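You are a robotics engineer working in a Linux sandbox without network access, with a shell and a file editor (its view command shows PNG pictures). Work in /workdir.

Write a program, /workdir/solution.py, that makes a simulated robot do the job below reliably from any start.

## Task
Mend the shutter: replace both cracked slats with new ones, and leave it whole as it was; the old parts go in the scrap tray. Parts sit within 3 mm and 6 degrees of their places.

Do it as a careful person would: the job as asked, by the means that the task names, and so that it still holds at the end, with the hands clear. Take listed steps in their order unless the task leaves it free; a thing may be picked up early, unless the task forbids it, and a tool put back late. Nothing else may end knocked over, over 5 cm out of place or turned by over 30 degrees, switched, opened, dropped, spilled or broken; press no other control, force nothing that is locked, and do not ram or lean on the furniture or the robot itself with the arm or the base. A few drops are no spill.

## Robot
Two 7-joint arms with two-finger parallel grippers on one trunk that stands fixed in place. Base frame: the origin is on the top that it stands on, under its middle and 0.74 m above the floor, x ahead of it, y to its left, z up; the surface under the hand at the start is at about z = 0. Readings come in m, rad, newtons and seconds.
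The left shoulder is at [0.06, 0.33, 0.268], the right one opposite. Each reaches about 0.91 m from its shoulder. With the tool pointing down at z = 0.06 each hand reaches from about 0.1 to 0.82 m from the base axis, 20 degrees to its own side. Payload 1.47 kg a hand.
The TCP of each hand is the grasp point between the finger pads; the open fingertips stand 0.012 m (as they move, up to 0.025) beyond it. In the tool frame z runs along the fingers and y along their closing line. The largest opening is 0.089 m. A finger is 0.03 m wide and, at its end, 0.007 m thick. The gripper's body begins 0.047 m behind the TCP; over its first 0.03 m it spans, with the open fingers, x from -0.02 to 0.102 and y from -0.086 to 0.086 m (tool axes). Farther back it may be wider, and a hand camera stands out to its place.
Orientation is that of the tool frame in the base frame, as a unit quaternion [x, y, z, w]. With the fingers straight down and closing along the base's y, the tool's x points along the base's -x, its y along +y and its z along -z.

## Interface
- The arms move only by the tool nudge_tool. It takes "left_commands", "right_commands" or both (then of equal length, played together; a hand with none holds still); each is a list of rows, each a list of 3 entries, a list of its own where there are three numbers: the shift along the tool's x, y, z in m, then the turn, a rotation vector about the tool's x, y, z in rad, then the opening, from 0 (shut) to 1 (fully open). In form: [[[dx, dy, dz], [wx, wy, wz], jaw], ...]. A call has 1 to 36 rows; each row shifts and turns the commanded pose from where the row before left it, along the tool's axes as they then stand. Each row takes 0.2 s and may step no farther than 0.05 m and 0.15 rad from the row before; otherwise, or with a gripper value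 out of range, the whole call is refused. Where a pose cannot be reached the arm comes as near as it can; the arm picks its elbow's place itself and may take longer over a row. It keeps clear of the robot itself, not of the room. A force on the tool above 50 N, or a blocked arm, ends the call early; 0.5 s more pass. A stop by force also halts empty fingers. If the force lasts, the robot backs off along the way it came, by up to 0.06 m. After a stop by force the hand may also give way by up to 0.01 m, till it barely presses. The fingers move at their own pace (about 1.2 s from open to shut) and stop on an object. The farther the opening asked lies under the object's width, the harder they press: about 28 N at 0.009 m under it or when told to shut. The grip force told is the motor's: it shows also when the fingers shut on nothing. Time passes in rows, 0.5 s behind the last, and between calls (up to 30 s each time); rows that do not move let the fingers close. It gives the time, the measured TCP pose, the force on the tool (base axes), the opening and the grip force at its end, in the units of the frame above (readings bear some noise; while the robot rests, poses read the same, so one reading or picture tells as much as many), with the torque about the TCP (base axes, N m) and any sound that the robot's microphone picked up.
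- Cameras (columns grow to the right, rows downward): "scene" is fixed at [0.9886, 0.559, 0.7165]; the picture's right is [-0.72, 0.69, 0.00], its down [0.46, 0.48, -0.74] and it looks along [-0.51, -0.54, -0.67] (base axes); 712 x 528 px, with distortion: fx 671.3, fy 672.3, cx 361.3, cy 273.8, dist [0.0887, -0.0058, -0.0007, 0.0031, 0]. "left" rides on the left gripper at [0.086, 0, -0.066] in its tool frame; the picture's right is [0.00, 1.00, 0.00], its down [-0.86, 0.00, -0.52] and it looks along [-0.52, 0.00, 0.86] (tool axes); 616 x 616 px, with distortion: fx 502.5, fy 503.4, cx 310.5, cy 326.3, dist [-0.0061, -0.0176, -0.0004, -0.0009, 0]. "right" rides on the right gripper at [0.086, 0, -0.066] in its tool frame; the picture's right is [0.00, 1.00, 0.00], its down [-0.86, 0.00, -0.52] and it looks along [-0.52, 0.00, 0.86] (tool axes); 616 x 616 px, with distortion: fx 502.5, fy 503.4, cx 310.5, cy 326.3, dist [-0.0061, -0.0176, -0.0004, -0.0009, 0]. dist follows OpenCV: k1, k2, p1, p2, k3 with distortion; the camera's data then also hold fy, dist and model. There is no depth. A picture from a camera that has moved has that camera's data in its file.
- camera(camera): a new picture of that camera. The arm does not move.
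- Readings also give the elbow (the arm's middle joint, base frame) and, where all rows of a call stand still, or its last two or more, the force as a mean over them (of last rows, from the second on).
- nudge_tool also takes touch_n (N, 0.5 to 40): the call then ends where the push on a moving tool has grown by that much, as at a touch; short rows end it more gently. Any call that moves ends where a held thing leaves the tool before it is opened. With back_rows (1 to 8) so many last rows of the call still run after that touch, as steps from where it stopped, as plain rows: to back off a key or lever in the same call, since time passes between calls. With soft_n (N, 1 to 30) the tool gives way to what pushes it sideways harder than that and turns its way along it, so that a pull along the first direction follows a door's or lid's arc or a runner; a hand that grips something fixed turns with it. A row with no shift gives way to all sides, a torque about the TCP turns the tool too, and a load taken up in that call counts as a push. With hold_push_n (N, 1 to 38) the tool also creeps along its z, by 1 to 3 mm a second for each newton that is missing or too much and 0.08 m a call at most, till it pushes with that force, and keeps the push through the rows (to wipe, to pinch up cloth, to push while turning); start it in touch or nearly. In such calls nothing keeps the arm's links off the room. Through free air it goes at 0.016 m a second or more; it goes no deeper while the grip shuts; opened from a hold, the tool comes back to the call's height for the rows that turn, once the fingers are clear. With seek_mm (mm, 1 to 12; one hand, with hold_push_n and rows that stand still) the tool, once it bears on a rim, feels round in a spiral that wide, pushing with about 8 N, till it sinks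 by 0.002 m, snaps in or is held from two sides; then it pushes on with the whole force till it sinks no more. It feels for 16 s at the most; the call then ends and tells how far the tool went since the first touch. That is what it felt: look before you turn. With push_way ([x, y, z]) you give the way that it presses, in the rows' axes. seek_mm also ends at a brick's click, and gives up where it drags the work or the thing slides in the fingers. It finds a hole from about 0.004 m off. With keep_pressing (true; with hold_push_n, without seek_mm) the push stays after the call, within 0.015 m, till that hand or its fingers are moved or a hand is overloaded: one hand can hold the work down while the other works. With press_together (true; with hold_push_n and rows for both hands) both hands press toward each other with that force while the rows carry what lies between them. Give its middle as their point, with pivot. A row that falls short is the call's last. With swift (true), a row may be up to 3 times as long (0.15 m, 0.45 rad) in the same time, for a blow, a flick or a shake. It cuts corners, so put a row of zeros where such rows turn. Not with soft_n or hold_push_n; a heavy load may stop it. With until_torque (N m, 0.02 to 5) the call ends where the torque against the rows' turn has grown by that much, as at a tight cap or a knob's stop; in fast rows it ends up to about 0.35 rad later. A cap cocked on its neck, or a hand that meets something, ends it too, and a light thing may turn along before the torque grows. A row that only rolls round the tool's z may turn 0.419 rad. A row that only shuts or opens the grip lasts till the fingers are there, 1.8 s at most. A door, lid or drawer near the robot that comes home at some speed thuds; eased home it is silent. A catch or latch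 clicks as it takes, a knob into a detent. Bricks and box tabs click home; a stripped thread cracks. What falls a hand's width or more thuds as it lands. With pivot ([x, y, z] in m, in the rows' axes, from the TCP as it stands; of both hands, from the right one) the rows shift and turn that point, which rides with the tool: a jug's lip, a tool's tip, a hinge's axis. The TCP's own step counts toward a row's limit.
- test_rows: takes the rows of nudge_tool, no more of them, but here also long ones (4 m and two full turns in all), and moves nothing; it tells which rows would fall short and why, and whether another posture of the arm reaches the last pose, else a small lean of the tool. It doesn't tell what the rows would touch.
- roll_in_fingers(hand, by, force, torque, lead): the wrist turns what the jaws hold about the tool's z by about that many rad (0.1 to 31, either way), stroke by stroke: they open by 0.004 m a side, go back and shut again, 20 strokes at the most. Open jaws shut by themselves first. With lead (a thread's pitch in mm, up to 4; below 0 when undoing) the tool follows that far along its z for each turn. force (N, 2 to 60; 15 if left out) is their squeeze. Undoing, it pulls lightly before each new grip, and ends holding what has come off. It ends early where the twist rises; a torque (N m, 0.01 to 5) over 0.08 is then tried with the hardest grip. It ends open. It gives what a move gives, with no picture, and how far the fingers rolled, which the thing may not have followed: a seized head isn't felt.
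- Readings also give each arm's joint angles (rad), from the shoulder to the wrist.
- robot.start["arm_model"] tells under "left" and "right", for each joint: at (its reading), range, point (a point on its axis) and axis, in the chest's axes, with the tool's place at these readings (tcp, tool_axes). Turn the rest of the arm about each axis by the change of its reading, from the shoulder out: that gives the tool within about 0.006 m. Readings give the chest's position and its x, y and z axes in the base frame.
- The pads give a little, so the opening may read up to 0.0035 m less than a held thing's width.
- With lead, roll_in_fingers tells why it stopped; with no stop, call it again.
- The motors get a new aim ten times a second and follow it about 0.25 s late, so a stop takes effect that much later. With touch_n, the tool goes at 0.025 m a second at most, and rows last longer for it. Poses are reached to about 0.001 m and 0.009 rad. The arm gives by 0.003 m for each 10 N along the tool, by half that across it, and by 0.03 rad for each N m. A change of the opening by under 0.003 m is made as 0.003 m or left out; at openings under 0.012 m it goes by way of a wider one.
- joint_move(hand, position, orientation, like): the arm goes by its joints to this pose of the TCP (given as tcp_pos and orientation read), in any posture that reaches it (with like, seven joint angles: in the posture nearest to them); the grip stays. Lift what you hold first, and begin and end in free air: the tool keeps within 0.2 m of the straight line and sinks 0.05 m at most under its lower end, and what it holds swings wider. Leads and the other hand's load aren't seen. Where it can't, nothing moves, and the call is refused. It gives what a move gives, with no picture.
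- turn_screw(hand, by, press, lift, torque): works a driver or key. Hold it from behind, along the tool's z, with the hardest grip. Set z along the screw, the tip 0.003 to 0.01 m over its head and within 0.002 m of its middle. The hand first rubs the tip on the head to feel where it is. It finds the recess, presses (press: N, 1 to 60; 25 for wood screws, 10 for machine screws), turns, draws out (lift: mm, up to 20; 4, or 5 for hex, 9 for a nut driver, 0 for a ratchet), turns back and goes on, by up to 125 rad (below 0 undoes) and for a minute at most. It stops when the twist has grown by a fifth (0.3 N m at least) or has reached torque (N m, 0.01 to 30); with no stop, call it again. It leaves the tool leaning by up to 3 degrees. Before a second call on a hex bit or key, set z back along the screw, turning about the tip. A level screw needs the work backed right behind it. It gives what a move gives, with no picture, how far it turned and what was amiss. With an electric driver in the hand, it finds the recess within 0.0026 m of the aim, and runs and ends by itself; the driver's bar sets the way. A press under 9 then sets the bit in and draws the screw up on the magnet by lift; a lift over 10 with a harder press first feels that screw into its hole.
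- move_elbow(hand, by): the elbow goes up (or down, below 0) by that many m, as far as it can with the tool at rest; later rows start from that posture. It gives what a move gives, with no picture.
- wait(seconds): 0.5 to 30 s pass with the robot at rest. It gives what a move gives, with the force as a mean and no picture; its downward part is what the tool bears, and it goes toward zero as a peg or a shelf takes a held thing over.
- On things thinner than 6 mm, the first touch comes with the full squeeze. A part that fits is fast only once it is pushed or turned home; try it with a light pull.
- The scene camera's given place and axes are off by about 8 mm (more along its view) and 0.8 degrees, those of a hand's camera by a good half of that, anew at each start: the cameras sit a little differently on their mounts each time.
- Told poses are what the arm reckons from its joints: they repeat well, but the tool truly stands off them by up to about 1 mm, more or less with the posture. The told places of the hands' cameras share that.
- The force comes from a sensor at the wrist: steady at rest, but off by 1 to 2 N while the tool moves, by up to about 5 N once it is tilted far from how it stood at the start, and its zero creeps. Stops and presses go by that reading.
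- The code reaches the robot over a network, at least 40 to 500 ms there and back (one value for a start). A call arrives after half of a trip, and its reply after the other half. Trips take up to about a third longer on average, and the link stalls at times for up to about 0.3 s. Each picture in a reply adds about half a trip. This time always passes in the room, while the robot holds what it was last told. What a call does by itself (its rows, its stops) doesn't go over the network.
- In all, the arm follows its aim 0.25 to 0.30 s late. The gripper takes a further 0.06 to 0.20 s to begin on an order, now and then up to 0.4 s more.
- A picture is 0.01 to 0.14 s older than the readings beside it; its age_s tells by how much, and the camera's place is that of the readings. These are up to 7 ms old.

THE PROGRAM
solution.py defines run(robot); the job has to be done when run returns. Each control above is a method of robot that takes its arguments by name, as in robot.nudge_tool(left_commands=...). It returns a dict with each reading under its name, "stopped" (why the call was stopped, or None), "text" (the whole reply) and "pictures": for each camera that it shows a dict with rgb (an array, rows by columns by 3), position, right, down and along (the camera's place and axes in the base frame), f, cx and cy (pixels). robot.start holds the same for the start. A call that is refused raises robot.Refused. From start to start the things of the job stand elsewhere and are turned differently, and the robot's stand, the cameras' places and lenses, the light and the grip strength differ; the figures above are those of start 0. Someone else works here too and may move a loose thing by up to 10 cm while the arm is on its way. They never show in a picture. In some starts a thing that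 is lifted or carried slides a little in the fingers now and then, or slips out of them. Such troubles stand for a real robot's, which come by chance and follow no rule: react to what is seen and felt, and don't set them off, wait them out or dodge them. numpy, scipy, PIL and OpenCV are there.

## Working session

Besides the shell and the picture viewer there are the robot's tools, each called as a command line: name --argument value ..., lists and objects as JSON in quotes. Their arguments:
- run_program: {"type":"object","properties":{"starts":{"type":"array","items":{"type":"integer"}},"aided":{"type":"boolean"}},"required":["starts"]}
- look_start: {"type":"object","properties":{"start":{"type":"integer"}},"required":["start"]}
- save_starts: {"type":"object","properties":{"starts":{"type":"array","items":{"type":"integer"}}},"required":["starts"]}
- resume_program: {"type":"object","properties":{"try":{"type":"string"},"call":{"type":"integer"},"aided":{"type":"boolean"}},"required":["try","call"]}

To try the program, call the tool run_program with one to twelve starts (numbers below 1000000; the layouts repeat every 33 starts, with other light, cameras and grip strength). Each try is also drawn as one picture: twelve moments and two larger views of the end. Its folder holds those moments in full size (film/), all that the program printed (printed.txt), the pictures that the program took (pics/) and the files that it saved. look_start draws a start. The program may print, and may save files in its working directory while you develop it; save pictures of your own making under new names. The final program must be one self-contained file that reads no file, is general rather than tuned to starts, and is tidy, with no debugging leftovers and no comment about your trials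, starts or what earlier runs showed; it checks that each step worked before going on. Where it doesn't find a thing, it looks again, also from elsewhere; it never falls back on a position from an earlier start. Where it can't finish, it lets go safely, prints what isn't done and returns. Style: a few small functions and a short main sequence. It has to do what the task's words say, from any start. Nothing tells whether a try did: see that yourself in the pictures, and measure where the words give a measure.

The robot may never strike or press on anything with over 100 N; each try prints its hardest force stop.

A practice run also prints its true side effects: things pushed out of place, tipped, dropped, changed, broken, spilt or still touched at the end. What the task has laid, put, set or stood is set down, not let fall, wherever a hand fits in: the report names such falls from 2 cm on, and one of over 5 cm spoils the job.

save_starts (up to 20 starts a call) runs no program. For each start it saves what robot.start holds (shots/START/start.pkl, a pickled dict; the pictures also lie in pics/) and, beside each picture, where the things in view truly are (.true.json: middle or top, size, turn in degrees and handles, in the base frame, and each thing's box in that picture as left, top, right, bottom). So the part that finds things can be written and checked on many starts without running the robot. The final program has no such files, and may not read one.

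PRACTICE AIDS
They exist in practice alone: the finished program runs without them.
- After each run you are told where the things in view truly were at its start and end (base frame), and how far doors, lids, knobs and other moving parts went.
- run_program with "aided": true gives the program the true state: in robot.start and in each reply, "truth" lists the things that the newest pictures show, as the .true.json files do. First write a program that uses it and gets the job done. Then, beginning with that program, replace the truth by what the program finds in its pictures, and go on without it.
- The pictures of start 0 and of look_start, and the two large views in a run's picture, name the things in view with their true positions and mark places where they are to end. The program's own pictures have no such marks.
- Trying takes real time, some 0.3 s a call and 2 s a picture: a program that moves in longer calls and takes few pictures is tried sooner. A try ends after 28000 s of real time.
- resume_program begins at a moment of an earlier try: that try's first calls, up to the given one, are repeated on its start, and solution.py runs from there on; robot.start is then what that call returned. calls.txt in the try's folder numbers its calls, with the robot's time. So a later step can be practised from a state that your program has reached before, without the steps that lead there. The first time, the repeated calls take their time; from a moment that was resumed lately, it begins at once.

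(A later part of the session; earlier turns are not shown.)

```bash
cd /workdir && ls && cmp solution.py final.py && wc -l job.py vis.py final.py && cat job.py
```

```text
__pycache__
build.py
clr.py
colors.py
dbg.py
devlib.py
devsolution.py
dropsolution.py
dv.py
ev
final.py
g0.txt
g30.txt
he.py
hv.py
job.py
kin.py
lg
m0.npy
old
pics
ps.py
rp.py
runs
sel.py
set1
sheet.py
shots
solution.py
start0
t1.py
t10.py
t11.py
t12.py
t13.py
t14.py
t15.py
t16.py
t2.py
t3.py
t4.py
t5.py
t6.py
t7.py
t8.py
t9.py
truthlog.py
v
vis.py
   796 job.py
   339 vis.py
  1121 final.py
  2256 total
import contextlib
from vis import *
def note(*a, **k): pass
def dump(*a, **k): pass


# The work. The shutter's frame has x along the slats, y along the strips and z = 0 on the table.
# A part's frame has x along it and y the way that the fingers close on it.

BOARD_Z, FRAME_Z, CARRY_Z = 0.010, 0.046, 0.064
PEG_X, PEG_Y, HOLE = 0.089, 0.11, 0.0037
GROOVES = np.linspace(-0.1, 0.1, 6)
SLAT_SEATS = [place(0, y, 0.030, roll=-35) for y in GROOVES]
STRIP_SEATS = {side: place(side * PEG_X, 0, 0.0525, yaw=90) for side in (1, -1)}
STRIP_SPOTS = {1: place(0.155, 0, 0.0165, yaw=90), -1: place(0.008, 0.21, 0.0165)}
TRAY_SPOTS = [place(-0.008, y, 0.0175, roll=-90) for y in (-0.015, 0.027)]
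RACK_SPOTS = [place(0.01, y, 0.032) for y in (0.33, 0.27)]
OVERVIEWS = ((0, -0.07, 0.26, -90), (0.03, 0, 0.26), (0.03, 0.12, 0.2, 0, -35), (0, 0.07, 0.26, 90))

SEARCH_AREA = (place(0.05, 0, BOARD_Z), (0.376, 0.84))

# Boxes: the frame plain and with its grooves; the table, board, pegs, corner blocks and rack; the tray.
FRAME = ([(place(side * 0.096, 0, 0.028), (0.038, 0.34, 0.036)) for side in (1, -1)]
         + [(place(0, side * 0.147, 0.028), (0.154, 0.046, 0.036)) for side in (1, -1)])
GROOVED = (FRAME[2:] + [(place(side * 0.1, 0, 0.028), (0.03, 0.34, 0.036)) for side in (1, -1)]
           + [(place(x, y + 0.029, 0.043), (0.008, 0.026, 0.006)) for x, y in lattice((0.081, -0.081), GROOVES)])
FIXTURES = ([(place(z=-0.05), (2, 2, 0.1)), (place(0.02, 0, -0.04), (0.32, 0.84, 0.1)),
             (place(-0.31, 0, 0.01), (0.28, 0.9, 0.02))]
            + [(place(x, y, 0.05), (0.006, 0.006, 0.01)) for x, y in lattice((PEG_X, -PEG_X), (PEG_Y, -PEG_Y))]
            + [(place(x, y, 0.014), (0.03, 0.03, 0.008)) for x, y in lattice((0.112, -0.112), (0.167, -0.167))]
            + [(place(x, 0.3, 0.019), (0.014, 0.11, 0.018)) for x in (-0.055, 0.075)])
TRAY = ([(place(z=0.004), (0.22, 0.12, 0.02))]
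        + [(place(side * 0.1085, 0, 0.0225), (0.004, 0.12, 0.025)) for side in (1, -1)]
        + [(place(0, side * 0.0585, 0.0225), (0.22, 0.004, 0.025)) for side in (1, -1)])


class Part:
    """A loose white part. Its state is 'seated', 'lying', 'found' (just now), 'held', 'lost' or 'scrapped'."""

    holes, cracked = (), False

    def __init__(self, seat=None):
        self.seat, self.state = seat, "lying" if seat is None else "seated"
        self.pose, self.arm, self.held, self.tries, self.misses = None, None, None, 0, 0

    def outline(self, view, pose):
        holes = [polyline(circle(x, 0, self.size[2] / 2, HOLE, 24), 1) for x in self.holes]
        return np.concatenate([view.silhouette(pose, rounded_box(self.size, self.radius)), *holes])

    def marks(self, view, pose):
        """The pieces of the outline that tell where the part lies along its length: its far end and hole."""
        pieces = self.outline(view, pose)
        run = pieces[:, 1] - pieces[:, 0]
        return pieces[(pieces[:, 0, 0] > 0) & (np.abs(run[:, 0]) < 0.8 * norm(run, axis=1))]

    def measure(self, view, guess):
        """The pose of the part near the fingers, or the guess if it does not show there, and whether it does."""
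        upright = abs(guess[2, 2]) > 0.7
        slack = (0.004, 0.001, 0.004, 0.01, 0.05, 0.01) if upright else (0.004, 0.003, 0.001, 0.03, 0.03, 0.03)
        marked = sample(view.clear, view.project(apply(guess, self.marks(view, guess)[:, 0]))).any()
        pose, quality = fit([view], self.outline, lengthwise(guess, 3 * marked), slack)
        note("held", np.round(untwist(inv(guess) @ pose) * ([1000] * 3 + [57.3] * 3), 2), quality)
        return (pose, True) if quality > 0.5 else (guess, False)

    def is_at(self, view, pose, least=0):
        """Whether the marks that should be in view are there, and so many at least."""
        _, found, due = refine([view], self.marks, pose, (0.004, 0.002, 0, 0, 0, 0))
        note("marks", found, due)
        return found >= max(due / 2, least)

    def upright(self):
        """Whether the fingers hold the part the way that it has to be set in."""
        return abs(self.held[1, 1]) > 0.7

    def lowest(self, pose):
        return apply(pose, CORNERS * self.size / 2)[:, 2].min()


class Slat(Part):
    size, radius, grasp = np.array([0.168, 0.007, 0.036]), 0.0028, place(0.02, 0, 0.022, roll=180)


class Strip(Part):
    size, radius, grasp = np.array([0.27, 0.024, 0.013]), 0.0007, place(0.04, 0, 0.0205, roll=180)
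    holes, snapped = (PEG_Y, -PEG_Y), True


def stile_edges(view, pose, side):
    """The pegs and groove mouths of a bare side of the frame."""
    pieces = []
    for y in (PEG_Y, -PEG_Y):
        peg = [circle(side * PEG_X, y, z, r) for z, r in ((FRAME_Z, 0.003), (0.054, 0.003), (0.055, 0.002))]
        pieces.append(view.silhouette(pose, np.vstack(peg))[:, ::-1])
    notch = [(0.077, -0.0049), (0.0852, -0.0049), (0.0852, 0.0049), (0.077, 0.0049)]
    for y in GROOVES + 0.0112:
        pieces.append(polyline([(side * a, y + b, FRAME_Z) for a, b in notch[::-side]], 0.003))
        pieces.append(polyline([(side * 0.077, y - b, FRAME_Z) for b in (0.008, 0.032)[::side]], 0.006))
    return pieces


def cover_edges(side):
    """The holes and the inner edge of a strip in its seat."""
    top = FRAME_Z + Strip.size[2]
    return ([polyline(circle(side * PEG_X, y, top, HOLE), 1) for y in Strip.holes]
            + [polyline([(side * 0.077, y, top) for y in (0.12, -0.12)[::side]], 0.01)])


def shutter_outline(covered, bare):
    """The shutter's outline, with a strip on the covered sides and none on the bare ones."""
    def outline(view, pose):
        eye = apply(inv(pose), view.eye)
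        rim = np.array([(0.115 * x, 0.17 * y, FRAME_Z) for x, y in ((1, -1), (1, 1), (-1, 1), (-1, -1), (1, -1))])
        pieces = [polyline([a, b], 0.01) for a, b in zip(rim[:-1], rim[1:]) if np.cross(b - a, eye - a)[2] > 0]
        pieces += [piece for side in covered for piece in cover_edges(side)]
        return np.concatenate(pieces + [piece for side in bare for piece in stile_edges(view, pose, side)])
    return outline


def tray_outline(view, pose):
    corners = lattice((0.102, -0.102), (0.052, -0.052), (BOARD_Z, 0.035))
    return view.silhouette(pose, np.vstack([circle(*corner, 0.008) for corner in corners]))


def marred(view, seat):
    """Whether the upper face of the slat in a seat is not all white."""
    face = lattice(np.linspace(-0.06, 0.06, 60), [-Slat.size[1] / 2], np.linspace(-0.006, 0.012, 12))
    note("white", sample(view.white, view.project(apply(seat, face))).mean())
    return sample(view.white, view.project(apply(seat, face))).mean() < 0.75


def ring(length, width, band, weight):
    """Four weighted rectangles round an opening."""
    return ([(0, side * (width + band) / 2, length, band, weight * 0.35) for side in (1, -1)]
            + [(side * (length + band) / 2, 0, band, width, weight * 0.15) for side in (1, -1)])


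# Looks from above: layers of a colour, a height and weighted rectangles.
FRAME_LOOK = [("white", FRAME_Z, ring(0.17, 0.27, 0.03, 0.4) + ring(0.23, 0.34, 0.02, -0.4))]
TRAY_LOOK = [("red", 0.03, [(0, 0, 0.22, 0.12, 0.5)] + ring(0.226, 0.126, 0.015, -0.5))]
BOARD_LOOK = [("white", FRAME_Z, ring(0.17, 0.27, 0.03, 0.4)),
              ("red", 0.02, [(0.01, -0.31, 0.18, 0.08, 0.15)]),
              ("wood", BOARD_Z, [(0, 0.21, 0.26, 0.04, 0.1), (0, -0.21, 0.26, 0.04, 0.1),
                                 (0.155, 0, 0.03, 0.8, 0.15), (0, 0.385, 0.28, 0.04, 0.1)])]


# The arms. The left one does the work; the right one holds the frame down and helps to regrasp.

OPEN = 0.089
SHOULDERS = {"left": (0.06, 0.33, 0.268), "right": (0.06, -0.33, 0.268)}
UPPER_ARM, FOREARM = 0.297, 0.351
PARK = place(0.38, -0.50, 0.33, yaw=135, roll=180)
POSTURES = {"left": [0.75, -0.1, -0.4, 2.0, 0.0, 1.2, 0.2], "right": [0.6, -0.6, -0.6, 2.0, -0.4, 1.5, -2.3]}


class Trouble(Exception):
    """A step did not work out."""


def check(condition, why):
    if not condition:
        raise Trouble(why)


def tips(opening):
    """How far the fingertips stand beyond the TCP."""
    return 0.0245 - 0.0125 * (opening / OPEN) ** 2


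def hand_points(shut, wide):
    """Points in the tool's frame that the gripper passes while it closes from one opening to another."""
    layers = [(tips(shut), 0.007)] + [(z, 0.0138) for z in np.arange(tips(shut) - 0.006, -0.015, -0.005)]
    profile = [(y, z) for z, thick in layers for y in np.arange(wide / 2 + thick, shut / 2 + 0.001, -0.002)]
    profile += [(wide / 2 + 0.02, -0.025), (wide / 2 + 0.045, -0.047)]
    fingers = [(x, side * y, z) for x, side in lattice(np.linspace(-0.015, 0.015, 5), (1, -1)) for y, z in profile]
    return np.vstack([fingers, lattice((0.05, 0.1), (-0.03, 0.03), (-0.047,))])


class Arm:
    """One arm with its gripper and camera."""

    def __init__(self, robot, hand):
        self.robot, self.hand, self.shoulder, self.mount = robot, hand, SHOULDERS[hand], np.eye(4)
        self.width, self.holding, self.heard = OPEN, False, ""
        self.read(robot.start)

    def read(self, reply):
        turn = Rotation.from_quat(reply[self.hand + "_orientation"]).as_rotvec()
        self.pose = twist(np.r_[reply[self.hand + "_tcp_pos"], turn])
        self.opening, self.elbow = reply[self.hand + "_opening"], reply[self.hand + "_elbow"]
        self.stopped = reply["stopped"]
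        self.heard += str(reply.get("heard", ""))

    def slope(self, tool):
        """How steeply the upper arm can rise with the tool at a pose, in degrees. A low one sweeps the table."""
        toward = apply(inv(tool), self.shoulder)[:2]
        wrist = apply(tool, np.r_[0.076 * toward / norm(toward), -0.247]) - self.shoulder
        bend = (UPPER_ARM ** 2 + wrist @ wrist - FOREARM ** 2) / (2 * UPPER_ARM * norm(wrist))
        return np.degrees(np.arcsin(wrist[2] / norm(wrist)) + np.arccos(bend)) if abs(bend) < 1 else 0

    def strain(self, tool):
        return max(32 - self.slope(tool), 0)

    def raise_elbow(self):
        droop = self.shoulder[2] + UPPER_ARM * np.sin(np.radians(self.slope(self.pose))) - self.elbow[2]
        if droop > 0.012:
            note("droop", droop)
            with contextlib.suppress(self.robot.Refused):
                self.read(self.robot.move_elbow(hand=self.hand, by=float(droop)))

    def send(self, steps, **options):
        """Plays steps of the tool, and notices when a held part has gone."""
        rows = [[step[:3], step[3:], self.width / OPEN] for step in np.array(steps, float).tolist()]
        for first in range(0, len(rows), 36):
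            self.read(self.robot.nudge_tool(**{self.hand + "_commands": rows[first:first + 36]}, **options))
            if self.holding and self.opening < 0.003:
                self.holding = False
                raise Trouble("the part slipped out of the fingers")
            if self.stopped:
                break

    def move(self, goal, step=0.035, **options):
        way = untwist(inv(self.pose) @ goal)
        count = int(max(norm(way[:3]) / step, norm(way[3:]) / 0.14)) + 1
        stops = twist(np.linspace(np.zeros(6), way, count + 1))
        self.send([untwist(inv(a) @ b) for a, b in zip(stops[:-1], stops[1:])], **options)

    def go(self, goal, step=0.035, within=0.003):
        """Moves through free air, and corrects until the tool is close to the goal."""
        if self.slope(goal) < 50:
            self.raise_elbow()
        for _ in range(4):
            self.move(goal, step)
            check(not self.stopped or "left the tool" in self.stopped, f"the {self.hand} hand was stopped")
            if apart(self.pose, goal) < within:
                return
        check(apart(self.pose, goal) < 0.01, f"the {self.hand} hand does not reach its place")

    def back(self, distance, step=0.02, **options):
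        self.move(self.pose @ place(z=-distance), step, **options)

    def rise(self, height):
        self.move(raised(self.pose, max(height - self.pose[2, 3], 0)))

    def unwind(self, goal):
        """Goes to a pose by the joints, into a posture that leaves the wrist room to turn."""
        turn = Rotation.from_matrix(goal[:3, :3]).as_quat().tolist()
        try:
            self.read(self.robot.joint_move(hand=self.hand, position=goal[:3, 3].tolist(), orientation=turn,
                                            like=POSTURES[self.hand]))
        except self.robot.Refused:
            self.go(goal)

    def jaws(self, width):
        self.width, self.holding = min(width, OPEN), False
        self.send([np.zeros(6)])

    def grip(self, size):
        self.jaws(0)
        self.holding = size - 0.0035 < self.opening < 1.07 * size + 0.001
        check(self.holding, "the fingers missed the part")

    def let_go(self):
        """Sets down whatever the fingers hold, frees them and rises."""
        loaded, self.holding = self.holding, False
        if loaded:
            self.move(raised(self.pose, 0.02 - self.pose[2, 3]), 0.005, touch_n=3)
        self.jaws(max(self.opening + 0.012, self.width))
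        self.back(0.03)
        self.rise(0.15)

    def look(self):
        return View(self.robot.camera(camera=self.hand)["pictures"][self.hand], self.mount)

    def look_at(self, target):
        """Views of a level pose from three sides that are in reach, a little different each time."""
        leans = np.array([(-28, -8), (0, -24), (28, -8), (14, -8), (-14, -28), (-42, -28), (42, -28), (-52, -8)])
        tools = [target @ place(0, 0, 0.03, *angles) @ place(0.06, 0, 0.17, roll=180)
                 for angles in np.insert(leans, 0, 0, 1) + RANDOM.uniform(-6, 6, (len(leans), 3))]
        views = []
        self.jaws(OPEN)
        for tool in [tool for tool in tools if self.slope(tool) > 35][:3]:
            self.unwind(tool)
            views.append(self.look())
        return views

    def grasps(self, part, heading):
        """Ways to take a part, each with its cost, the part's pose turned to suit, the tool's pose and the openings."""
        for half_turn, quarter, lean in itertools.product(HALF_TURNS, (0, 1), (0, 8, -8, 16, -16, 24, -24)):
            pose, across, deep = part.pose @ half_turn, part.size[1 + quarter], part.size[2 - quarter]
            axes = pose @ place(roll=90 * quarter + lean)
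            if pose[:3, 0] @ heading < 0 or axes[2, 2] < 0.65:
                continue
            dip = min(0.35 * deep, 0.0205 - deep / 2) + (across > 3 * deep) * across / 2 * abs(lean) / 57
            for shift, shy, gap in lattice((0, -0.01, -0.03, 0.015, 0.03), (0, 0.15, 0.3), (0.016, 0.01, 0.006)):
                tool = axes @ place(part.grasp[0, 3] + shift, 0, tips(across) - dip + shy * deep, roll=180)
< truncated lines 350-527 >
...y)
        if quality > 0.35:
            for part in self.parts:
                if part.state == "scrapped":
                    part.pose = levelled(pose) @ inv(self.tray) @ part.pose
            self.tray = levelled(pose)
        return quality

    def sight_tray(self):
        """Looks at the tray, from farther off if need be; gives the view."""
        for height in (0.1, 0.17, 0.24):
            self.arm.go(self.tray @ place(-0.01, 0.03 + 0.7 * height, height, roll=145))
            view = self.arm.look()
            if self.find_tray([view]) > 0.5:
                return view
        raise Trouble("the scrap tray is not to be seen")

    def sight_held(self, part, view):
        """Measures how the part sits in the left hand, where it may have slid; tells whether it shows there."""
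        pose, seen = part.measure(view, self.arm.pose @ inv(part.held))
        part.held = inv(pose) @ self.arm.pose
        return seen

    def sight_lying(self, part, view):
        """Looks for the part where it was left, and searches for it if it is not there."""
        upward = np.abs(part.pose[2, :3]) > 0.7
        slack = np.r_[np.where(upward, 0.001, 0.01), 0.03, np.where(upward[1:], 0.05, 0.003)]
        pose, quality = fit([view], part.outline, lengthwise(part.pose, 1), slack)
        note("lying", pose, quality)
        if quality > 0.75:
            part.pose, part.state = pose, "found"
        else:
            self.search(part)

    def scan(self, part, guess):
        """Searches round a guessed pose from several sides; gives the best pose and its score."""
        x, y, _ = apply(inv(self.shutter), guess[:3, 3])
        views = self.arm.look_at(self.shutter @ place(np.clip(x, -0.06, 0.1), np.clip(y, -0.3, 0.36)))
        check(views, "the hand's camera cannot get there")
        if y < -0.14:
            self.find_tray(views)
        board = (self.shutter @ SEARCH_AREA[0], SEARCH_AREA[1])
        cracked = [(slat.pose, slat.size) for slat in self.slats if slat.cracked and slat is not part]
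        news = [view.news(board, self.whites(part), cracked) for view in views]
        pose, score = hunt(views, news, self.obstacles(part, GROOVED), part, levelled(guess))
        note("scan", pose, score)
        dump(views=views, cracked=cracked, is_cracked=part.cracked, solid=self.obstacles(part, GROOVED), board=board, boxes=self.whites(part), size=part.size, centre=levelled(guess), pose=pose)
        return pose, score

    def search(self, part):
        """Looks round the part's last place, then all over the board, until a find is clear or has been confirmed."""
        nearby = [self.shutter @ place(0, y) @ inv(self.shutter) @ part.pose for y in (0, -0.12, 0.12)]
        part.state, finds = "lost", []
        for guess in nearby + [self.shutter @ place(0.02, y) for y in (-0.25, -0.08, 0.1, 0.28)]:
            finds.append(self.scan(part, guess))
            pose, score = finds[-1]
            if score > 0.9 and norm(pose[:2, 3] - guess[:2, 3]) < 0.06:
                break
            if score > 0.06:
                finds.append(self.scan(part, pose))
                again, second = finds[-1]
                if second > 0.9 or score + second > 0.36 and apart(pose, facing(again, pose)) < 0.025:
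                    break
        self.arm.unwind(self.over(0.03, 0.2, 0.25))
        pose, score = max(finds, key=lambda find: find[1])
        check(score > 0.12, "the part is not to be found")
        part.pose, part.state = pose, "found"
        if part.seat is not None:
            seat = self.shutter @ part.seat
            if apart(seat, facing(pose, seat)) < 0.005:
                part.pose, part.state = seat, "seated"

    # Handling.

    def fetch(self, part):
        """Takes a part in the left hand, from wherever it is, and lifts it clear of the work."""
        if part.state == "lying":
            self.arm.width = part.size[1] + 0.016
            self.arm.go(raised(levelled(part.pose) @ part.grasp, 0.13))
            self.sight_lying(part, self.arm.look())
        if part.state == "seated":
            self.pull(part)
        if part.state == "found":
            self.arm.pick(part, self.obstacles(part), self.heading())
        self.arm.lift(part)
        self.park_helper()

    def pull(self, part):
        """Draws a part out of its seat; for a strip, the right hand holds the frame down."""
        arm, helper = self.arm, self.helper
        arm.width = part.size[1] + 0.016
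        arm.go(part.pose @ raised(type(part).grasp, 0.065))
        self.sight_shutter(arm.look())
        if isinstance(part, Strip):
            helper.width = 0
            helper.go(self.over(0, -0.148, 0.2, 180))
            helper.go(self.over(0, -0.148, 0.082, 180))
            helper.move(self.over(0, -0.148, 0.06, 180), 0.004, touch_n=4)
            helper.back(-0.006, 0.002)
        arm.go(part.pose @ raised(part.grasp, 0.03), within=0.0015)
        arm.move(part.pose @ part.grasp, 0.005, touch_n=5)
        arm.close_on(part)
        part.snapped = False
        arm.back(0.012, 0.002)

    def park_helper(self):
        if apart(self.helper.pose, PARK) > 0.02:
            if self.helper.holding:
                self.helper.let_go()
            self.helper.back(0.08)
            self.helper.rise(0.2)
            self.helper.unwind(PARK)

    def regrasp(self, part):
        """The right hand takes the part by its end and turns it upright; the left one takes it again."""
        arm, helper = self.arm, self.helper
        meeting = place(*self.shutter[:2, 3], 0.14, yaw=90)
        arm.go(meeting @ place(part.held[0, 3], 0, 0.02, roll=180))
        self.sight_held(part, arm.look())
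        part.pose = facing(arm.pose @ inv(part.held), meeting @ place(roll=60))
        end = place(0.008 - part.size[0] / 2, roll=180, pitch=90)
        helper.width = part.size[1] + 0.03
        helper.go(part.pose @ end @ place(z=-0.08))
        helper.move(part.pose @ end, 0.005, touch_n=4)
        helper.grip(part.size[1])
        part.state = "lost"
        arm.jaws(arm.opening + 0.02)
        arm.back(0.07)
        helper.go(meeting @ end)
        part.pose, arm.width = helper.pose @ inv(end), part.size[1] + 0.025
        arm.go(part.pose @ raised(part.grasp, 0.05))
        part.pose, _ = part.measure(arm.look(), part.pose)
        arm.move(part.pose @ part.grasp, 0.005, touch_n=4)
        arm.close_on(part)
        helper.jaws(part.size[1] + 0.03)
        self.park_helper()

    def square_up(self, slat):
        """Presses the held slat's edge onto the frame's rail, so that it lies level in the fingers."""
        x, rest = slat.held[0, 3], FRAME_Z + slat.size[2] / 2
        self.arm.go(self.over(x, 0.147, rest + 0.06))
        self.arm.move(self.over(x, 0.147, rest + 0.005), 0.003, touch_n=12)
        slat.held = place(x, 0, apply(inv(self.shutter), self.arm.pose[:3, 3])[2] - rest, roll=180)
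        self.arm.back(0.03)

    def line_up(self, part, peep, sides):
        """Holds the part near its seat and measures both in one picture; gives the seat's pose."""
        self.arm.go(self.shutter @ part.seat @ peep @ part.held)
        view = self.arm.look()
        self.sight_shutter(view, sides)
        check(self.sight_held(part, view), "the part is not to be seen in the fingers")
        check(not part.holes or part.is_at(view, self.arm.pose @ inv(part.held), 6), "the hole is not to be seen")
        return self.shutter @ part.seat

    def sink(self, part, seat, step, force, leeway):
        """Lowers the held part into its seat and lets it go there; tells whether it went in."""
        self.arm.move(seat @ place(z=-0.004) @ part.held, step, touch_n=force)
        note("in", untwist(inv(seat) @ self.arm.pose @ inv(part.held)) * 1000)
        if (inv(seat) @ self.arm.pose @ inv(part.held))[2, 3] > leeway:
            return False
        self.arm.jaws(part.size[1] + 0.013)
        part.pose, part.state = self.shutter @ part.seat, "seated"
        return True

    def slot_in(self, slat):
        """Enters the slat's far end into its groove, moves it up to the groove's bottom and swings the near end in."""
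        seat = self.line_up(slat, place(-0.008, 0, 0.06), (1, -1))
        corner = place(*slat.size / 2 * (1, 0, -1))
        for x, z, pitch in ((-0.0018, 0.046, 4), (-0.0018, 0.032, 4), (0.0013, 0.031, 4), (0.0013, 0.027, 0)):
            tool = seat @ place(x, 0, z) @ corner @ place(pitch=pitch) @ inv(corner) @ slat.held
            if z > 0.04:
                self.arm.go(tool, within=0.001)
            else:
                self.arm.move(tool, 0.002, touch_n=8)
        if not self.sink(slat, seat, 0.004, 8, 0.007):
            self.arm.go(seat @ place(z=0.07) @ slat.held, 0.008)
            raise Trouble("the slat does not enter its grooves")

    def peg_on(self, strip, side):
        """Sets the strip's holes on the pegs; where they miss, measures again and aims a little aside."""
        for aside in [(0, 0)] * 2 + RANDOM.normal(0, 0.0006, (3, 2)).tolist():
            seat = self.line_up(strip, place(0, 0.04 * side, 0.02), (side,)) @ place(*aside)
            self.arm.go(seat @ place(z=0.02) @ strip.held)
            self.arm.go(seat @ place(z=0.013) @ strip.held, within=0.0006)
            if self.sink(strip, seat, 0.0013, 5, 0.004):
                return
            self.arm.go(seat @ place(z=0.02) @ strip.held, 0.01)
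        raise Trouble("the strip does not go on its pegs")

    def press(self, part, *forces):
        """Presses a seated part home with the shut fingertips; gives how far it then stands out."""
        arm, top = self.arm, levelled(self.shutter) @ part.seat @ place(z=part.size[2] / 2 + tips(0), roll=180)
        arm.back(0.035)
        arm.jaws(0)
        arm.go(top @ place(z=-0.014), within=0.0015)
        arm.move(top @ place(z=0.006), 0.002, touch_n=4)
        proud = -apply(inv(top), arm.pose[:3, 3])[2]
        for force in forces:
            arm.send(np.zeros((7, 6)), hold_push_n=force)
        note("pressed", proud * 1000, arm.heard)
        arm.back(0.04)
        return proud

    # The steps of the job.

    def fetch_upright(self, part):
        self.fetch(part)
        if not part.upright():
            self.regrasp(part)

    def remove_strip(self, strip, side):
        self.fetch_upright(strip)
        spot = self.shutter @ STRIP_SPOTS[side]
        self.arm.go(raised(spot @ strip.held, CARRY_Z - BOARD_Z))
        self.sight_held(strip, self.arm.look())
        self.arm.put_down(strip, spot)

    def in_tray(self, slat):
        ends = apply(inv(self.tray) @ slat.pose, [(x * slat.size[0] / 2, 0, 0) for x in (1, -1)])
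        return slat.state == "found" and (np.abs(ends) < (0.107, 0.052, 0.035)).all()

    def lay_in_tray(self, slat, spot):
        flat = self.tray @ spot
        leaning = flat @ place(0, 0.0015, -0.018, roll=55) @ place(z=0.018)
        slat.arm.put_down(slat, leaning if slat.upright() else flat)
        slat.pose = flat

    def scrap_slat(self, slat, spot):
        """The left hand lays an old slat in the tray; the right one does so if it has fallen on that side."""
        if not self.in_tray(slat):
            if slat.state == "found" and apply(inv(self.shutter), slat.pose[:3, 3])[1] < -0.04:
                self.helper.go(self.over(0.03, -0.3, 0.2, 45))
                self.helper.pick(slat, self.obstacles(slat), self.heading())
                self.helper.lift(slat)
            else:
                self.fetch_upright(slat)
                self.sight_held(slat, self.sight_tray())
            self.lay_in_tray(slat, spot)
            self.park_helper()
            self.sight_lying(slat, self.sight_tray())
            check(self.in_tray(slat), "the old slat is not in the tray")
        slat.state = "scrapped"

    def fit_slat(self, slat, seat):
        slat.seat = seat
        if slat.state != "seated":
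            self.fetch_upright(slat)
            if slat.tries:
                self.square_up(slat)
            self.slot_in(slat)
        if not any(-0.005 < self.press(slat, *forces) < 0.002 for forces in ((), (10,), ())):
            slat.state = "lost"
            raise Trouble("the new slat is not down in its grooves")

    def fit_strip(self, strip, side):
        if strip.state == "held":
            self.remove_strip(strip, side)
        self.fetch_upright(strip)
        self.peg_on(strip, side)
        self.arm.heard = ""
        for force in (28, 34, 38):
            self.press(strip, force / 2, force)
            strip.snapped = "snap" in self.arm.heard
            if strip.snapped:
                return
        raise Trouble("the strip did not snap home")

    def insist(self, step, part, *arguments):
        """Runs a step on a part. After trouble, finds the part again and starts over."""
        for part.tries in range(12):
            try:
                if part.tries:
                    self.recover(part)
                return step(part, *arguments)
            except (Trouble, self.robot.Refused) as trouble:
                note("TROUBLE", trouble)
                print(f"Trouble in {step.__name__}: {trouble}.")
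        raise Trouble(f"{step.__name__} keeps failing")

    def recover(self, part):
        """Frees the hands, unless the left one still holds the part, and finds the part again."""
        if part.state == "held" and self.arm.holding:
            return self.park_helper()
        if part.state == "held":
            part.pose = part.arm.pose @ inv(part.held)
        self.free_hands()
        if part.state != "seated":
            self.search(part)

    def free_hands(self):
        if not self.arm.holding:
            self.arm.let_go()
        self.park_helper()
        if self.arm.holding:
            self.arm.let_go()

    def undone(self):
        counts = {"old slats to scrap": 2 - sum(slat.state == "scrapped" for slat in self.slats),
                  "new slats to fit": sum(slat.state != "seated" for slat in self.spares),
                  "cover strips to snap on": sum(not strip.snapped for strip in self.strips.values())}
        return ", ".join(f"{count} {work}" for work, count in counts.items() if count) or "the final check"


def mend(job):
    cracked = job.survey()
    for side, strip in job.strips.items():
        job.insist(job.remove_strip, strip, side)
    for old, new, spot in zip(cracked, job.spares, TRAY_SPOTS):
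        job.insist(job.scrap_slat, old, spot)
        job.insist(job.fit_slat, new, old.seat)
    for side in (-1, 1):
        job.insist(job.fit_strip, job.strips[side], side)
    job.inspect()


def run(robot):
    job = Job(robot)
    try:
        mend(job)
        print("Done: both cracked slats are replaced and lie in the scrap tray, and the cover strips are back on.")
    except (Trouble, robot.Refused) as why:
        with contextlib.suppress(Trouble, robot.Refused):
            job.free_hands()
        print(f"Not done: {job.undone()}; {why}.")
```

```bash
cd /workdir && cat vis.py && cat build.py && cat ev
```

```text
import itertools

import cv2
import numpy as np
from numpy.linalg import inv, norm
from scipy.ndimage import gaussian_filter1d, map_coordinates
from scipy.optimize import least_squares
from scipy.spatial.transform import Rotation

RANDOM = np.random.default_rng(0)


# Geometry. A pose is a 4 x 4 matrix; a box is a pair of its middle's pose and its size.

def twist(steps):
    """The pose for a shift and a rotation vector, or for an array of them."""
    steps = np.array(steps, float)
    pose = np.zeros(steps.shape[:-1] + (4, 4))
    pose[..., :3, :3] = Rotation.from_rotvec(steps[..., 3:].copy()).as_matrix()
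    pose[..., :3, 3], pose[..., 3, 3] = steps[..., :3], 1
    return pose


def untwist(pose):
    return np.r_[pose[:3, 3], Rotation.from_matrix(pose[:3, :3]).as_rotvec()]


def place(x=0.0, y=0.0, z=0.0, yaw=0.0, roll=0.0, pitch=0.0):
    """The pose for a position in metres and for angles in degrees."""
    return twist(np.r_[x, y, z, Rotation.from_euler("ZXY", [yaw, roll, pitch], degrees=True).as_rotvec()])


def apply(pose, points):
    shift = pose[:3, 3] if pose.ndim == 2 else pose[:, None, :3, 3]
    return np.asarray(points, float) @ pose[..., :3, :3].swapaxes(-1, -2) + shift


def raised(pose, height):
    return place(z=height) @ pose


def levelled(pose):
    """The level pose on the table under this one."""
    return place(*pose[:2, 3], yaw=np.degrees(np.arctan2(pose[1, 0], pose[0, 0])))


def lengthwise(pose, count):
    """The pose, and so many more to either side along its x."""
    return [pose @ place(0.008 * step) for step in sorted(range(-count, count + 1), key=abs)]


def facing(pose, other):
    """A box's pose, turned over as needed to come nearest to the other pose."""
    return max((pose @ turn for turn in HALF_TURNS), key=lambda turned: np.trace(inv(other) @ turned))


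def apart(a, b):
    """The gap between two poses, measured at the ends of a rod along their x."""
    ends = [(0.1, 0, 0), (-0.1, 0, 0)]
    return norm(apply(a, ends) - apply(b, ends), axis=1).max()


def ramp(x, zero, one):
    return np.clip((x - zero) / (one - zero), 0, 1)


def lattice(*axes):
    return np.array(list(itertools.product(*axes)), float)


def clearance(points, boxes):
    """How far the nearest of the points stays outside the boxes; below zero inside."""
    rows, gaps = np.float32(points).reshape(-1, 3).T, np.inf
    for pose, size in boxes:
        way = np.float32(inv(pose))
        gaps = np.minimum(gaps, (np.abs(way[:3, :3] @ rows + way[:3, 3:]) - np.float32(size)[:, None] / 2).max(0))
    return gaps.reshape(np.shape(points)[:-1]).min(-1)


def polyline(corners, pitch):
    """Cuts the line through the corners into segments no longer than the pitch."""
    stops = [np.linspace(a, b, int(np.ceil(norm(np.subtract(b, a)) / pitch)) + 1)
             for a, b in zip(corners[:-1], corners[1:])]
    return np.concatenate([np.stack([s[:-1], s[1:]], 1) for s in stops])


def circle(x, y, z, radius, count=16):
    turn = np.linspace(0, -2 * np.pi, count + 1)
    return np.column_stack([x + radius * np.cos(turn), y + radius * np.sin(turn), np.full(count + 1, z)])


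def rounded_box(size, radius):
    ball = lattice((0, 1), (0, 1), (0, 1))[1:]
    corner = np.divide(size, 2) - radius + radius * ball / norm(ball, axis=1, keepdims=True)
    return np.concatenate([corner * signs for signs in CORNERS])


# Points of the cube from -1 to 1: its corners, its edges as lines, its long sides, their faces, and its edges.
CORNERS = lattice((-1, 1), (-1, 1), (-1, 1))
WIRES = np.array([np.linspace(a, b, 12) for a, b in itertools.combinations(CORNERS, 2) if (a != b).sum() == 1])
SURFACE = np.array([p for p in lattice(np.linspace(-1, 1, 12), *[(-1, -0.7, 0.7, 1)] * 2) if abs(p[1:]).max() == 1])
FACES = SURFACE[np.abs(np.trunc(SURFACE)).sum(1) == 1]
RIMS = np.array([p for p in lattice(np.linspace(-1, 1, 14), *[(-1, -0.4, 0.4, 1)] * 2) if (abs(p) == 1).sum() == 2])
HALF_TURNS = [np.diag([*signs, 1]) for signs in CORNERS if signs.prod() > 0]


# Vision.

class View:
    """One picture, with maps of its colours and of where the fingers leave it clear."""

    def __init__(self, picture, mount=np.eye(4)):
        self.lens, self.mount = picture, mount
        axes = np.column_stack([picture[name] for name in ("right", "down", "along")])
        self.told = twist(np.r_[picture["position"], Rotation.from_matrix(axes).as_rotvec()])
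        self.eye = self.told[:3, 3]
        rgb = picture["rgb"].astype(np.float32)
        r, g, b = cv2.split(cv2.GaussianBlur(rgb, (0, 0), 0.8) + 1)
        warm, ruddy = (r - b) / (r + b), (r - g) / (r + g)
        self.warm, self.ruddy, self.blue = warm, ruddy, rgb[..., 2] / 255
        self.white = ramp(warm, 0.29, 0.21) * ramp(b, 45, 70)
        self.wood = ramp(warm, 0.21, 0.29) * ramp(ruddy, 0.28, 0.22)
        self.red = ramp(ruddy, 0.22, 0.28) * ramp(warm, 0.75, 0.68)
        dark = np.uint8((r < 60) & (warm < 0.33))
        dark[:int(0.6 * len(dark))] = 0
        _, blobs = cv2.connectedComponents(cv2.morphologyEx(dark, cv2.MORPH_OPEN, np.ones((13, 13))))
        self.clear = 1 - cv2.dilate(np.float32(np.isin(blobs, blobs[-1]) & (blobs > 0)), np.ones((13, 13)))

    def project(self, points, nudge=np.eye(4)):
        local = apply(inv(self.told @ self.mount @ nudge), points)
        x, y = (np.clip(local[..., k] / np.maximum(local[..., 2], 1e-3), -1.2, 1.2) for k in (0, 1))
        k1, k2, p1, p2, k3 = self.lens.get("dist", np.zeros(5))
        rr = x * x + y * y
        scale = 1 + rr * (k1 + rr * (k2 + rr * k3))
        column = x * scale + 2 * p1 * x * y + p2 * (rr + 2 * x * x)
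        row = y * scale + p1 * (rr + 2 * y * y) + 2 * p2 * x * y
        return np.stack([column * self.lens["f"] + self.lens["cx"],
                         row * self.lens.get("fy", self.lens["f"]) + self.lens["cy"]], -1)

    def edges(self, segments, reach, tone):
        """For each segment, the nearby place in the picture where the tone rises across it."""
        a, b, middle = (self.project(p) for p in (segments[:, 0], segments[:, 1], segments.mean(1)))
        along = (b - a) / np.maximum(norm(b - a, axis=1, keepdims=True), 1e-6)
        normal = along[:, ::-1] * (1, -1)
        steps = np.arange(-reach - 2, reach + 2.1, 0.5)
        lines = middle[:, None] + steps[:, None] * normal[:, None]
        seen = sample(self.clear, lines).min(1) > 0.5
        profile = np.mean([sample(getattr(self, tone), lines + k * along[:, None]) for k in (-1, 0, 1)], 0)
        rise = gaussian_filter1d(profile, 1.5, order=1)
        best = (rise * np.exp(-0.5 * (steps / reach) ** 2))[:, 4:-4].argmax(1) + 4
        index = np.arange(len(best))
        best += rise[index[:, None], best[:, None] + (-1, 0, 1)].argmax(1) - 1
        before, peak, after = (rise[index, best + k] for k in (-1, 0, 1))
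        sharp = seen & (peak > 0.01) & (peak >= before) & (peak >= after)
        shift = steps[best] + 0.25 * (after - before) / np.maximum(2 * peak - before - after, 1e-8)
        return seen, sharp, normal, middle + shift[:, None] * normal

    def silhouette(self, pose, hull):
        """The segments of a convex body that make its outline in this view."""
        pixels = self.project(apply(pose, hull))
        order = cv2.convexHull(pixels.astype(np.float32), clockwise=True, returnPoints=False)[:, 0]
        pieces = [np.zeros((0, 2, 3))]
        for a, b in zip(order, np.roll(order, -1)):
            length = norm(pixels[a] - pixels[b])
            if length > 1.5:
                pieces.append(polyline(hull[[a, b]], norm(hull[a] - hull[b]) / min(length / 12, 50)))
        return np.concatenate(pieces)

    def covers(self, pose, size):
        """The mask of the pixels that look at a flat rectangle."""
        camera, (rows, columns) = inv(pose) @ self.told @ self.mount, np.indices(self.warm.shape)
        rays = np.dstack([columns - self.lens["cx"], rows - self.lens["cy"], 0 * rows + self.lens["f"]])
        rays = rays @ camera[:3, :3].T
        hits = camera[:2, 3] - rays[..., :2] * camera[2, 3] / np.minimum(rays[..., 2:], -1e-3)
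        return np.float32((np.abs(hits) < np.divide(size, 2)).all(-1))

    def draw(self, boxes):
        """The masks of the pixels that show the boxes, and of those on their edges."""
        covered, drawn = np.zeros((2, *self.warm.shape), np.float32)
        for pose, size in boxes:
            wires = self.project(apply(pose, WIRES * size / 2)).round().astype(np.int32)
            cv2.fillConvexPoly(covered, cv2.convexHull(wires.reshape(-1, 2)), 1)
            cv2.polylines(drawn, list(wires), False, 1, 5)
        return covered, drawn

    def pale(self, board, covered):
        """The map of white parts on the board, judged by the colours that wood and known parts have in this light."""
        inside = np.maximum(self.covers(*board), covered)
        wood = np.percentile(np.r_[self.warm[inside * self.wood > 0.9], 0.38], 40)
        white = np.median(np.r_[self.ruddy[(covered * self.white > 0.9) & (self.blue < 0.7)], 0.02])
        not_green = np.maximum(ramp(self.ruddy, white - 0.04, white - 0.025), covered)
        return inside * not_green * ramp(self.warm, wood - 0.05, wood - 0.11)

    def news(self, board, known, cracked):
        """Maps of what the known white boxes do not explain: white areas, edges by direction, holes and cracks."""
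        covered, drawn = self.draw(known)
        pale, tone = self.pale(board, covered), cv2.GaussianBlur(np.log(self.blue + 0.1), (0, 0), 1)
        down, right = np.gradient(tone - 0.8 * cv2.GaussianBlur(tone, (0, 0), 3))
        slope, turn = np.hypot(down, right), 2 * np.arctan2(down, right)
        edge = ramp(slope, 0.003, 0.015) * (slope / (cv2.dilate(slope, np.ones((9, 9))) + 1e-6)) ** 2
        area = pale * (2 - np.maximum(covered, drawn) - 2 * edge * ramp(slope, 0.007, 0.025)) - 1
        edge *= cv2.dilate(pale, np.ones((5, 5))) * (1 - drawn)
        spot = np.min([cv2.morphologyEx(tone, cv2.MORPH_BLACKHAT, np.uint8(line))
                       for line in (np.ones((1, 27)), np.ones((27, 1)), np.eye(21), np.eye(21)[::-1])], 0)
        stain = cv2.erode(covered, np.ones((7, 7))) * (1 - self.draw(cracked)[0]) * (1 - pale)
        return self.clear * np.float32([area, edge * np.cos(turn), edge * np.sin(turn), ramp(spot, 0.3, 0.7), stain])


def sample(image, pixels):
    return map_coordinates(image, [pixels[..., 1], pixels[..., 0]], order=1)


def refine(views, outline, pose, slack, reaches=(24, 12, 6, 3), mount_slack=(0,) * 6, tone="blue"):
    """Moves an outline onto the edges in the views; gives its pose and how many of its pieces fit and show."""
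    start, mount = pose, views[0].mount
    x = np.zeros(12)

    def misfit(x):
        moved, nudge = start @ twist(x[:6] * slack), twist(x[6:] * mount_slack)
        return np.concatenate([((v.project(apply(moved, p), nudge) - f) * n).sum(1) for v, p, n, f in hits])

    def cost(x, soft):
        gaps = misfit(x)
        return np.r_[np.sign(gaps) * soft * np.sqrt(np.log1p((gaps / soft) ** 2)), x]

    for reach in reaches:
        hits, wanted = [], 0
        for view in views:
            segments = outline(view, pose)
            seen, sharp, normal, found = view.edges(apply(pose, segments), reach, tone)
            hits.append((view, segments.mean(1)[sharp], normal[sharp], found[sharp]))
            wanted += seen.sum()
            view.mount = mount
        x = least_squares(cost, x, max_nfev=12, args=(reach / 4,)).x
        pose, fitting = start @ twist(x[:6] * slack), (np.abs(misfit(x)) < 1.5).sum()
        for view in views:
            view.mount = mount @ twist(x[6:] * mount_slack)
    return pose, fitting, wanted


def fit(views, outline, guesses, slack, **options):
    """Refines each guessed pose; gives the best one and the share of the outline that fits there."""
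    pose, fitting, wanted = max((refine(views, outline, guess, slack, **options) for guess in guesses),
                                key=lambda result: 3 * result[1] - result[2])
    return pose, fitting / max(wanted, 20)


def match(views, layers, centre, span, yaws, cell):
    """Slides and turns a flat pattern of colours over the table; gives its best pose and score."""
    size = max(np.hypot(abs(x) + dx / 2, abs(y) + dy / 2) for _, _, fields in layers for x, y, dx, dy, _ in fields)
    half, rim = int(span / cell), int(size / cell) + 1
    gx, gy = np.meshgrid(*[np.arange(-half - rim, half + rim + 1) * cell] * 2)
    kx, ky = np.meshgrid(*[np.arange(-rim, rim + 1) * cell] * 2)
    maps = []
    for colour, z, _ in layers:
        pixels = [view.project(apply(centre, np.dstack([gx, gy, np.full_like(gx, z)]))) for view in views]
        seen = sum(sample(v.clear, p) for v, p in zip(views, pixels))
        total = sum(sample(v.clear * (2 * getattr(v, colour) - 1), p) for v, p in zip(views, pixels))
        maps.append(np.float32(total / np.maximum(seen, 1)))
    results = []
    for yaw in yaws:
        u, v, _ = apply(place(yaw=-yaw), np.dstack([kx, ky, 0 * kx])).transpose(2, 0, 1)
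        score = 0
        for image, (_, _, fields) in zip(maps, layers):
            kernel = sum(weight * ramp(abs(u - x), (dx + cell) / 2, (dx - cell) / 2) * cell / dx
                         * ramp(abs(v - y), (dy + cell) / 2, (dy - cell) / 2) * cell / dy
                         for x, y, dx, dy, weight in fields)
            score = score + cv2.matchTemplate(image, np.float32(kernel), cv2.TM_CCORR)
        _, top, _, (column, row) = cv2.minMaxLoc(score)
        results.append((centre @ place((column - half) * cell, (row - half) * cell, yaw=yaw), top))
    return max(results, key=lambda result: result[1])


def edge_evidence(view, cosine, sine, part, poses):
    """How well the edges in a view follow the visible edges of the part at each of the poses."""
    core, outward = part.size / 2 - part.radius, np.trunc(RIMS)
    rays = (apply(inv(poses), [view.eye]) - RIMS * core) * outward
    bulge = (np.abs(rays).sum(-1, keepdims=True) - np.abs(rays)) * outward
    points = RIMS * core + part.radius * bulge / norm(bulge, axis=-1, keepdims=True)
    here, ahead = (view.project(apply(poses, points + step * (outward == 0))) for step in (0, 0.001))
    turn, shown = 2 * np.arctan2(*(ahead - here).T[::-1]).T, ramp(rays.max(-1), 0, 0.03)
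    return -(shown * (sample(cosine, here) * np.cos(turn) + sample(sine, here) * np.sin(turn))).mean(1)


def evidence(view, maps, part, poses):
    """How well the part at each of the poses explains what is new in a view."""
    def under(image, points):
        return sample(image, view.project(apply(poses, points)))

    area, cosine, sine, spot, stain = maps
    eyes = apply(inv(poses), [view.eye])
    eyes /= norm(eyes, axis=-1, keepdims=True)
    shown = np.maximum(eyes * np.trunc(FACES), 0) @ (0, part.size[2], part.size[1]) / max(part.size[1:])
    score = 4 * (shown * under(area, FACES * (part.size - part.radius) / 2)).mean(1)
    for x, side in lattice(part.holes, (1, -1)):
        score += 0.4 * (ramp(side * eyes[..., 2], 0.1, 0.4) * under(spot, [(x, 0, side * part.size[2] / 2)]))[:, 0]
    if part.cracked:
        crack = lattice(np.linspace(-0.05, 0.05, 9), [0], (-0.002, 0.002)) + np.sign(eyes) * part.size * (0, 0.5, 0)
        score += np.abs(eyes[:, 0, 1]) * under(stain, crack).mean(1)
    return score + 3 * edge_evidence(view, cosine, sine, part, poses)


def unrest(part, poses, solid):
    """A penalty for poses that cut into the solid boxes or lack support on one side."""
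    points = apply(poses, SURFACE * part.size / 2)
    gaps = clearance(points[..., None, :], solid)
    across = ((points - poses[:, None, :3, 3]) * np.cross((0, 0, 1), poses[:, None, :3, 0])).sum(-1)
    hover = [np.where(side > 0, gaps, 1).min(1) for side in (across, -across, SURFACE[:, 0], -SURFACE[:, 0])]
    return 100 * np.maximum(-gaps.min(1), 0) + 30 * np.max(hover, 0).clip(0)


def attitudes(count):
    """Random poses round the origin, most of them near to lying on a face."""
    shifts, spread = RANDOM.normal(0, (0.04, 0.05, 0), (count, 3)), RANDOM.normal(0, 1, (count, 3))
    lying = spread * np.abs(spread) * (20, 3, 10) + (0, 0, 90) * RANDOM.integers(2, size=(count, 1))
    angles = np.where(RANDOM.random((count, 1)) < 0.6, lying, spread * (8, 10, 50))
    return twist(np.c_[shifts, Rotation.from_euler("ZYX", angles, degrees=True).as_rotvec()])


def hunt(views, news, solid, part, centre):
    """Finds a loose white part that rests in any attitude round a level pose; gives its pose and score."""
    def rate(poses):
        shown = np.mean([evidence(view, images, part, poses) for view, images in zip(views, maps)], 0)
        flat = ramp(np.abs(poses[:, 2, part.size.argmin()]), 0.97, 0.995)
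        return shown + 0.2 * flat * shown.clip(0, 0.4) - unrest(part, poses, solid) / blur

    poses = centre @ attitudes(20000)
    poses[:, 2, 3] = np.abs(poses[:, 2, :3]) @ part.size / 2 + RANDOM.choice((0.012, 0.03, 0.048), len(poses))
    for blur, count in ((8, 600), (4, 200), (2, 50), (1, 10)):
        gains = (1, blur ** 0.7, blur ** 0.7, max(blur / 4, 1) ** 2, 1)
        maps = [[cv2.GaussianBlur(image, (0, 0), blur) * gain for image, gain in zip(images, gains)] for images in news]
        poses = poses[np.argsort(-rate(poses))[:count]]
        for _ in range(12):
            spread = RANDOM.lognormal(-0.5, 1, (count, 1800 // count, 6)) * (0.002, 0.0005, 0.0005, 0.04, 0.004, 0.006)
            spread[:, 0] = 0
            moved = poses[:, None] @ twist(RANDOM.normal(0, blur * spread).reshape(-1, 6)).reshape(count, -1, 4, 4)
            scores = rate(moved.reshape(-1, 4, 4)).reshape(count, -1)
            poses = moved[range(count), scores.argmax(1)]
    return poses[scores.max(1).argmax()], scores.max()
import re
HEAD='''"""Mends a louvred shutter: takes off its two cover strips, swaps the cracked slats and snaps the strips back on.

Every part is measured with the hand's camera before it is taken and before it is set in. A part that has
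slipped or been moved is searched for, picked up from wherever it lies, and its step is begun again.
"""
import contextlib
'''
v=open('vis.py').read(); j=open('job.py').read()
j=j[j.index('\n\n# The work.'):]
j=''.join(l for l in j.splitlines(True) if not re.match(r'\s*(note|dump)\(',l))
src=HEAD+v+j
open('final.py','w').write(src)
for n,l in enumerate(src.splitlines(),1):
    if len(l)>120: print(n,len(l),l.strip()[:70])
print(len(src.splitlines()),'lines')
#!/bin/bash
# events around drops
for d in /workdir/runs/$1; do echo "== $(basename $d)"; awk '
/TRUE/ && /slat|strip/ {t=$0; sub(/tilt [0-9]+ /,"&@",t); sub(/@.*/,"",t); next}
/TRUE/ && /leaflet|scrap tray/ {print; next}
/# plan left -1.[0-9]* \[-?0\. +-?0\. / {next}
/# in / { if ($0 ~ /\[/) {gsub(/\[|\]/," "); if ($5>4) printf "in(%.1f %.1f %.1f) ", $3,$4,$5}; next}
/TROUBLE the part slipped/ {print " slip"; next}
/DROP|TROUBLE|# scan|# plan|# drag|STOP [^Tt]|STOP th[^e]|regrasp>grip/ { if ($0 ~ /# scan/ && t) {print t; t=""}; print; next}
' $d/log.txt | sed 's/, /,/g; s/  */ /g; s/\[ /[/g; s/fetch_upright>//; s/stopped in row [0-9]* //' | cut -c1-${2:-170}; tail -2 $d/printed.txt 2>/dev/null; done
```

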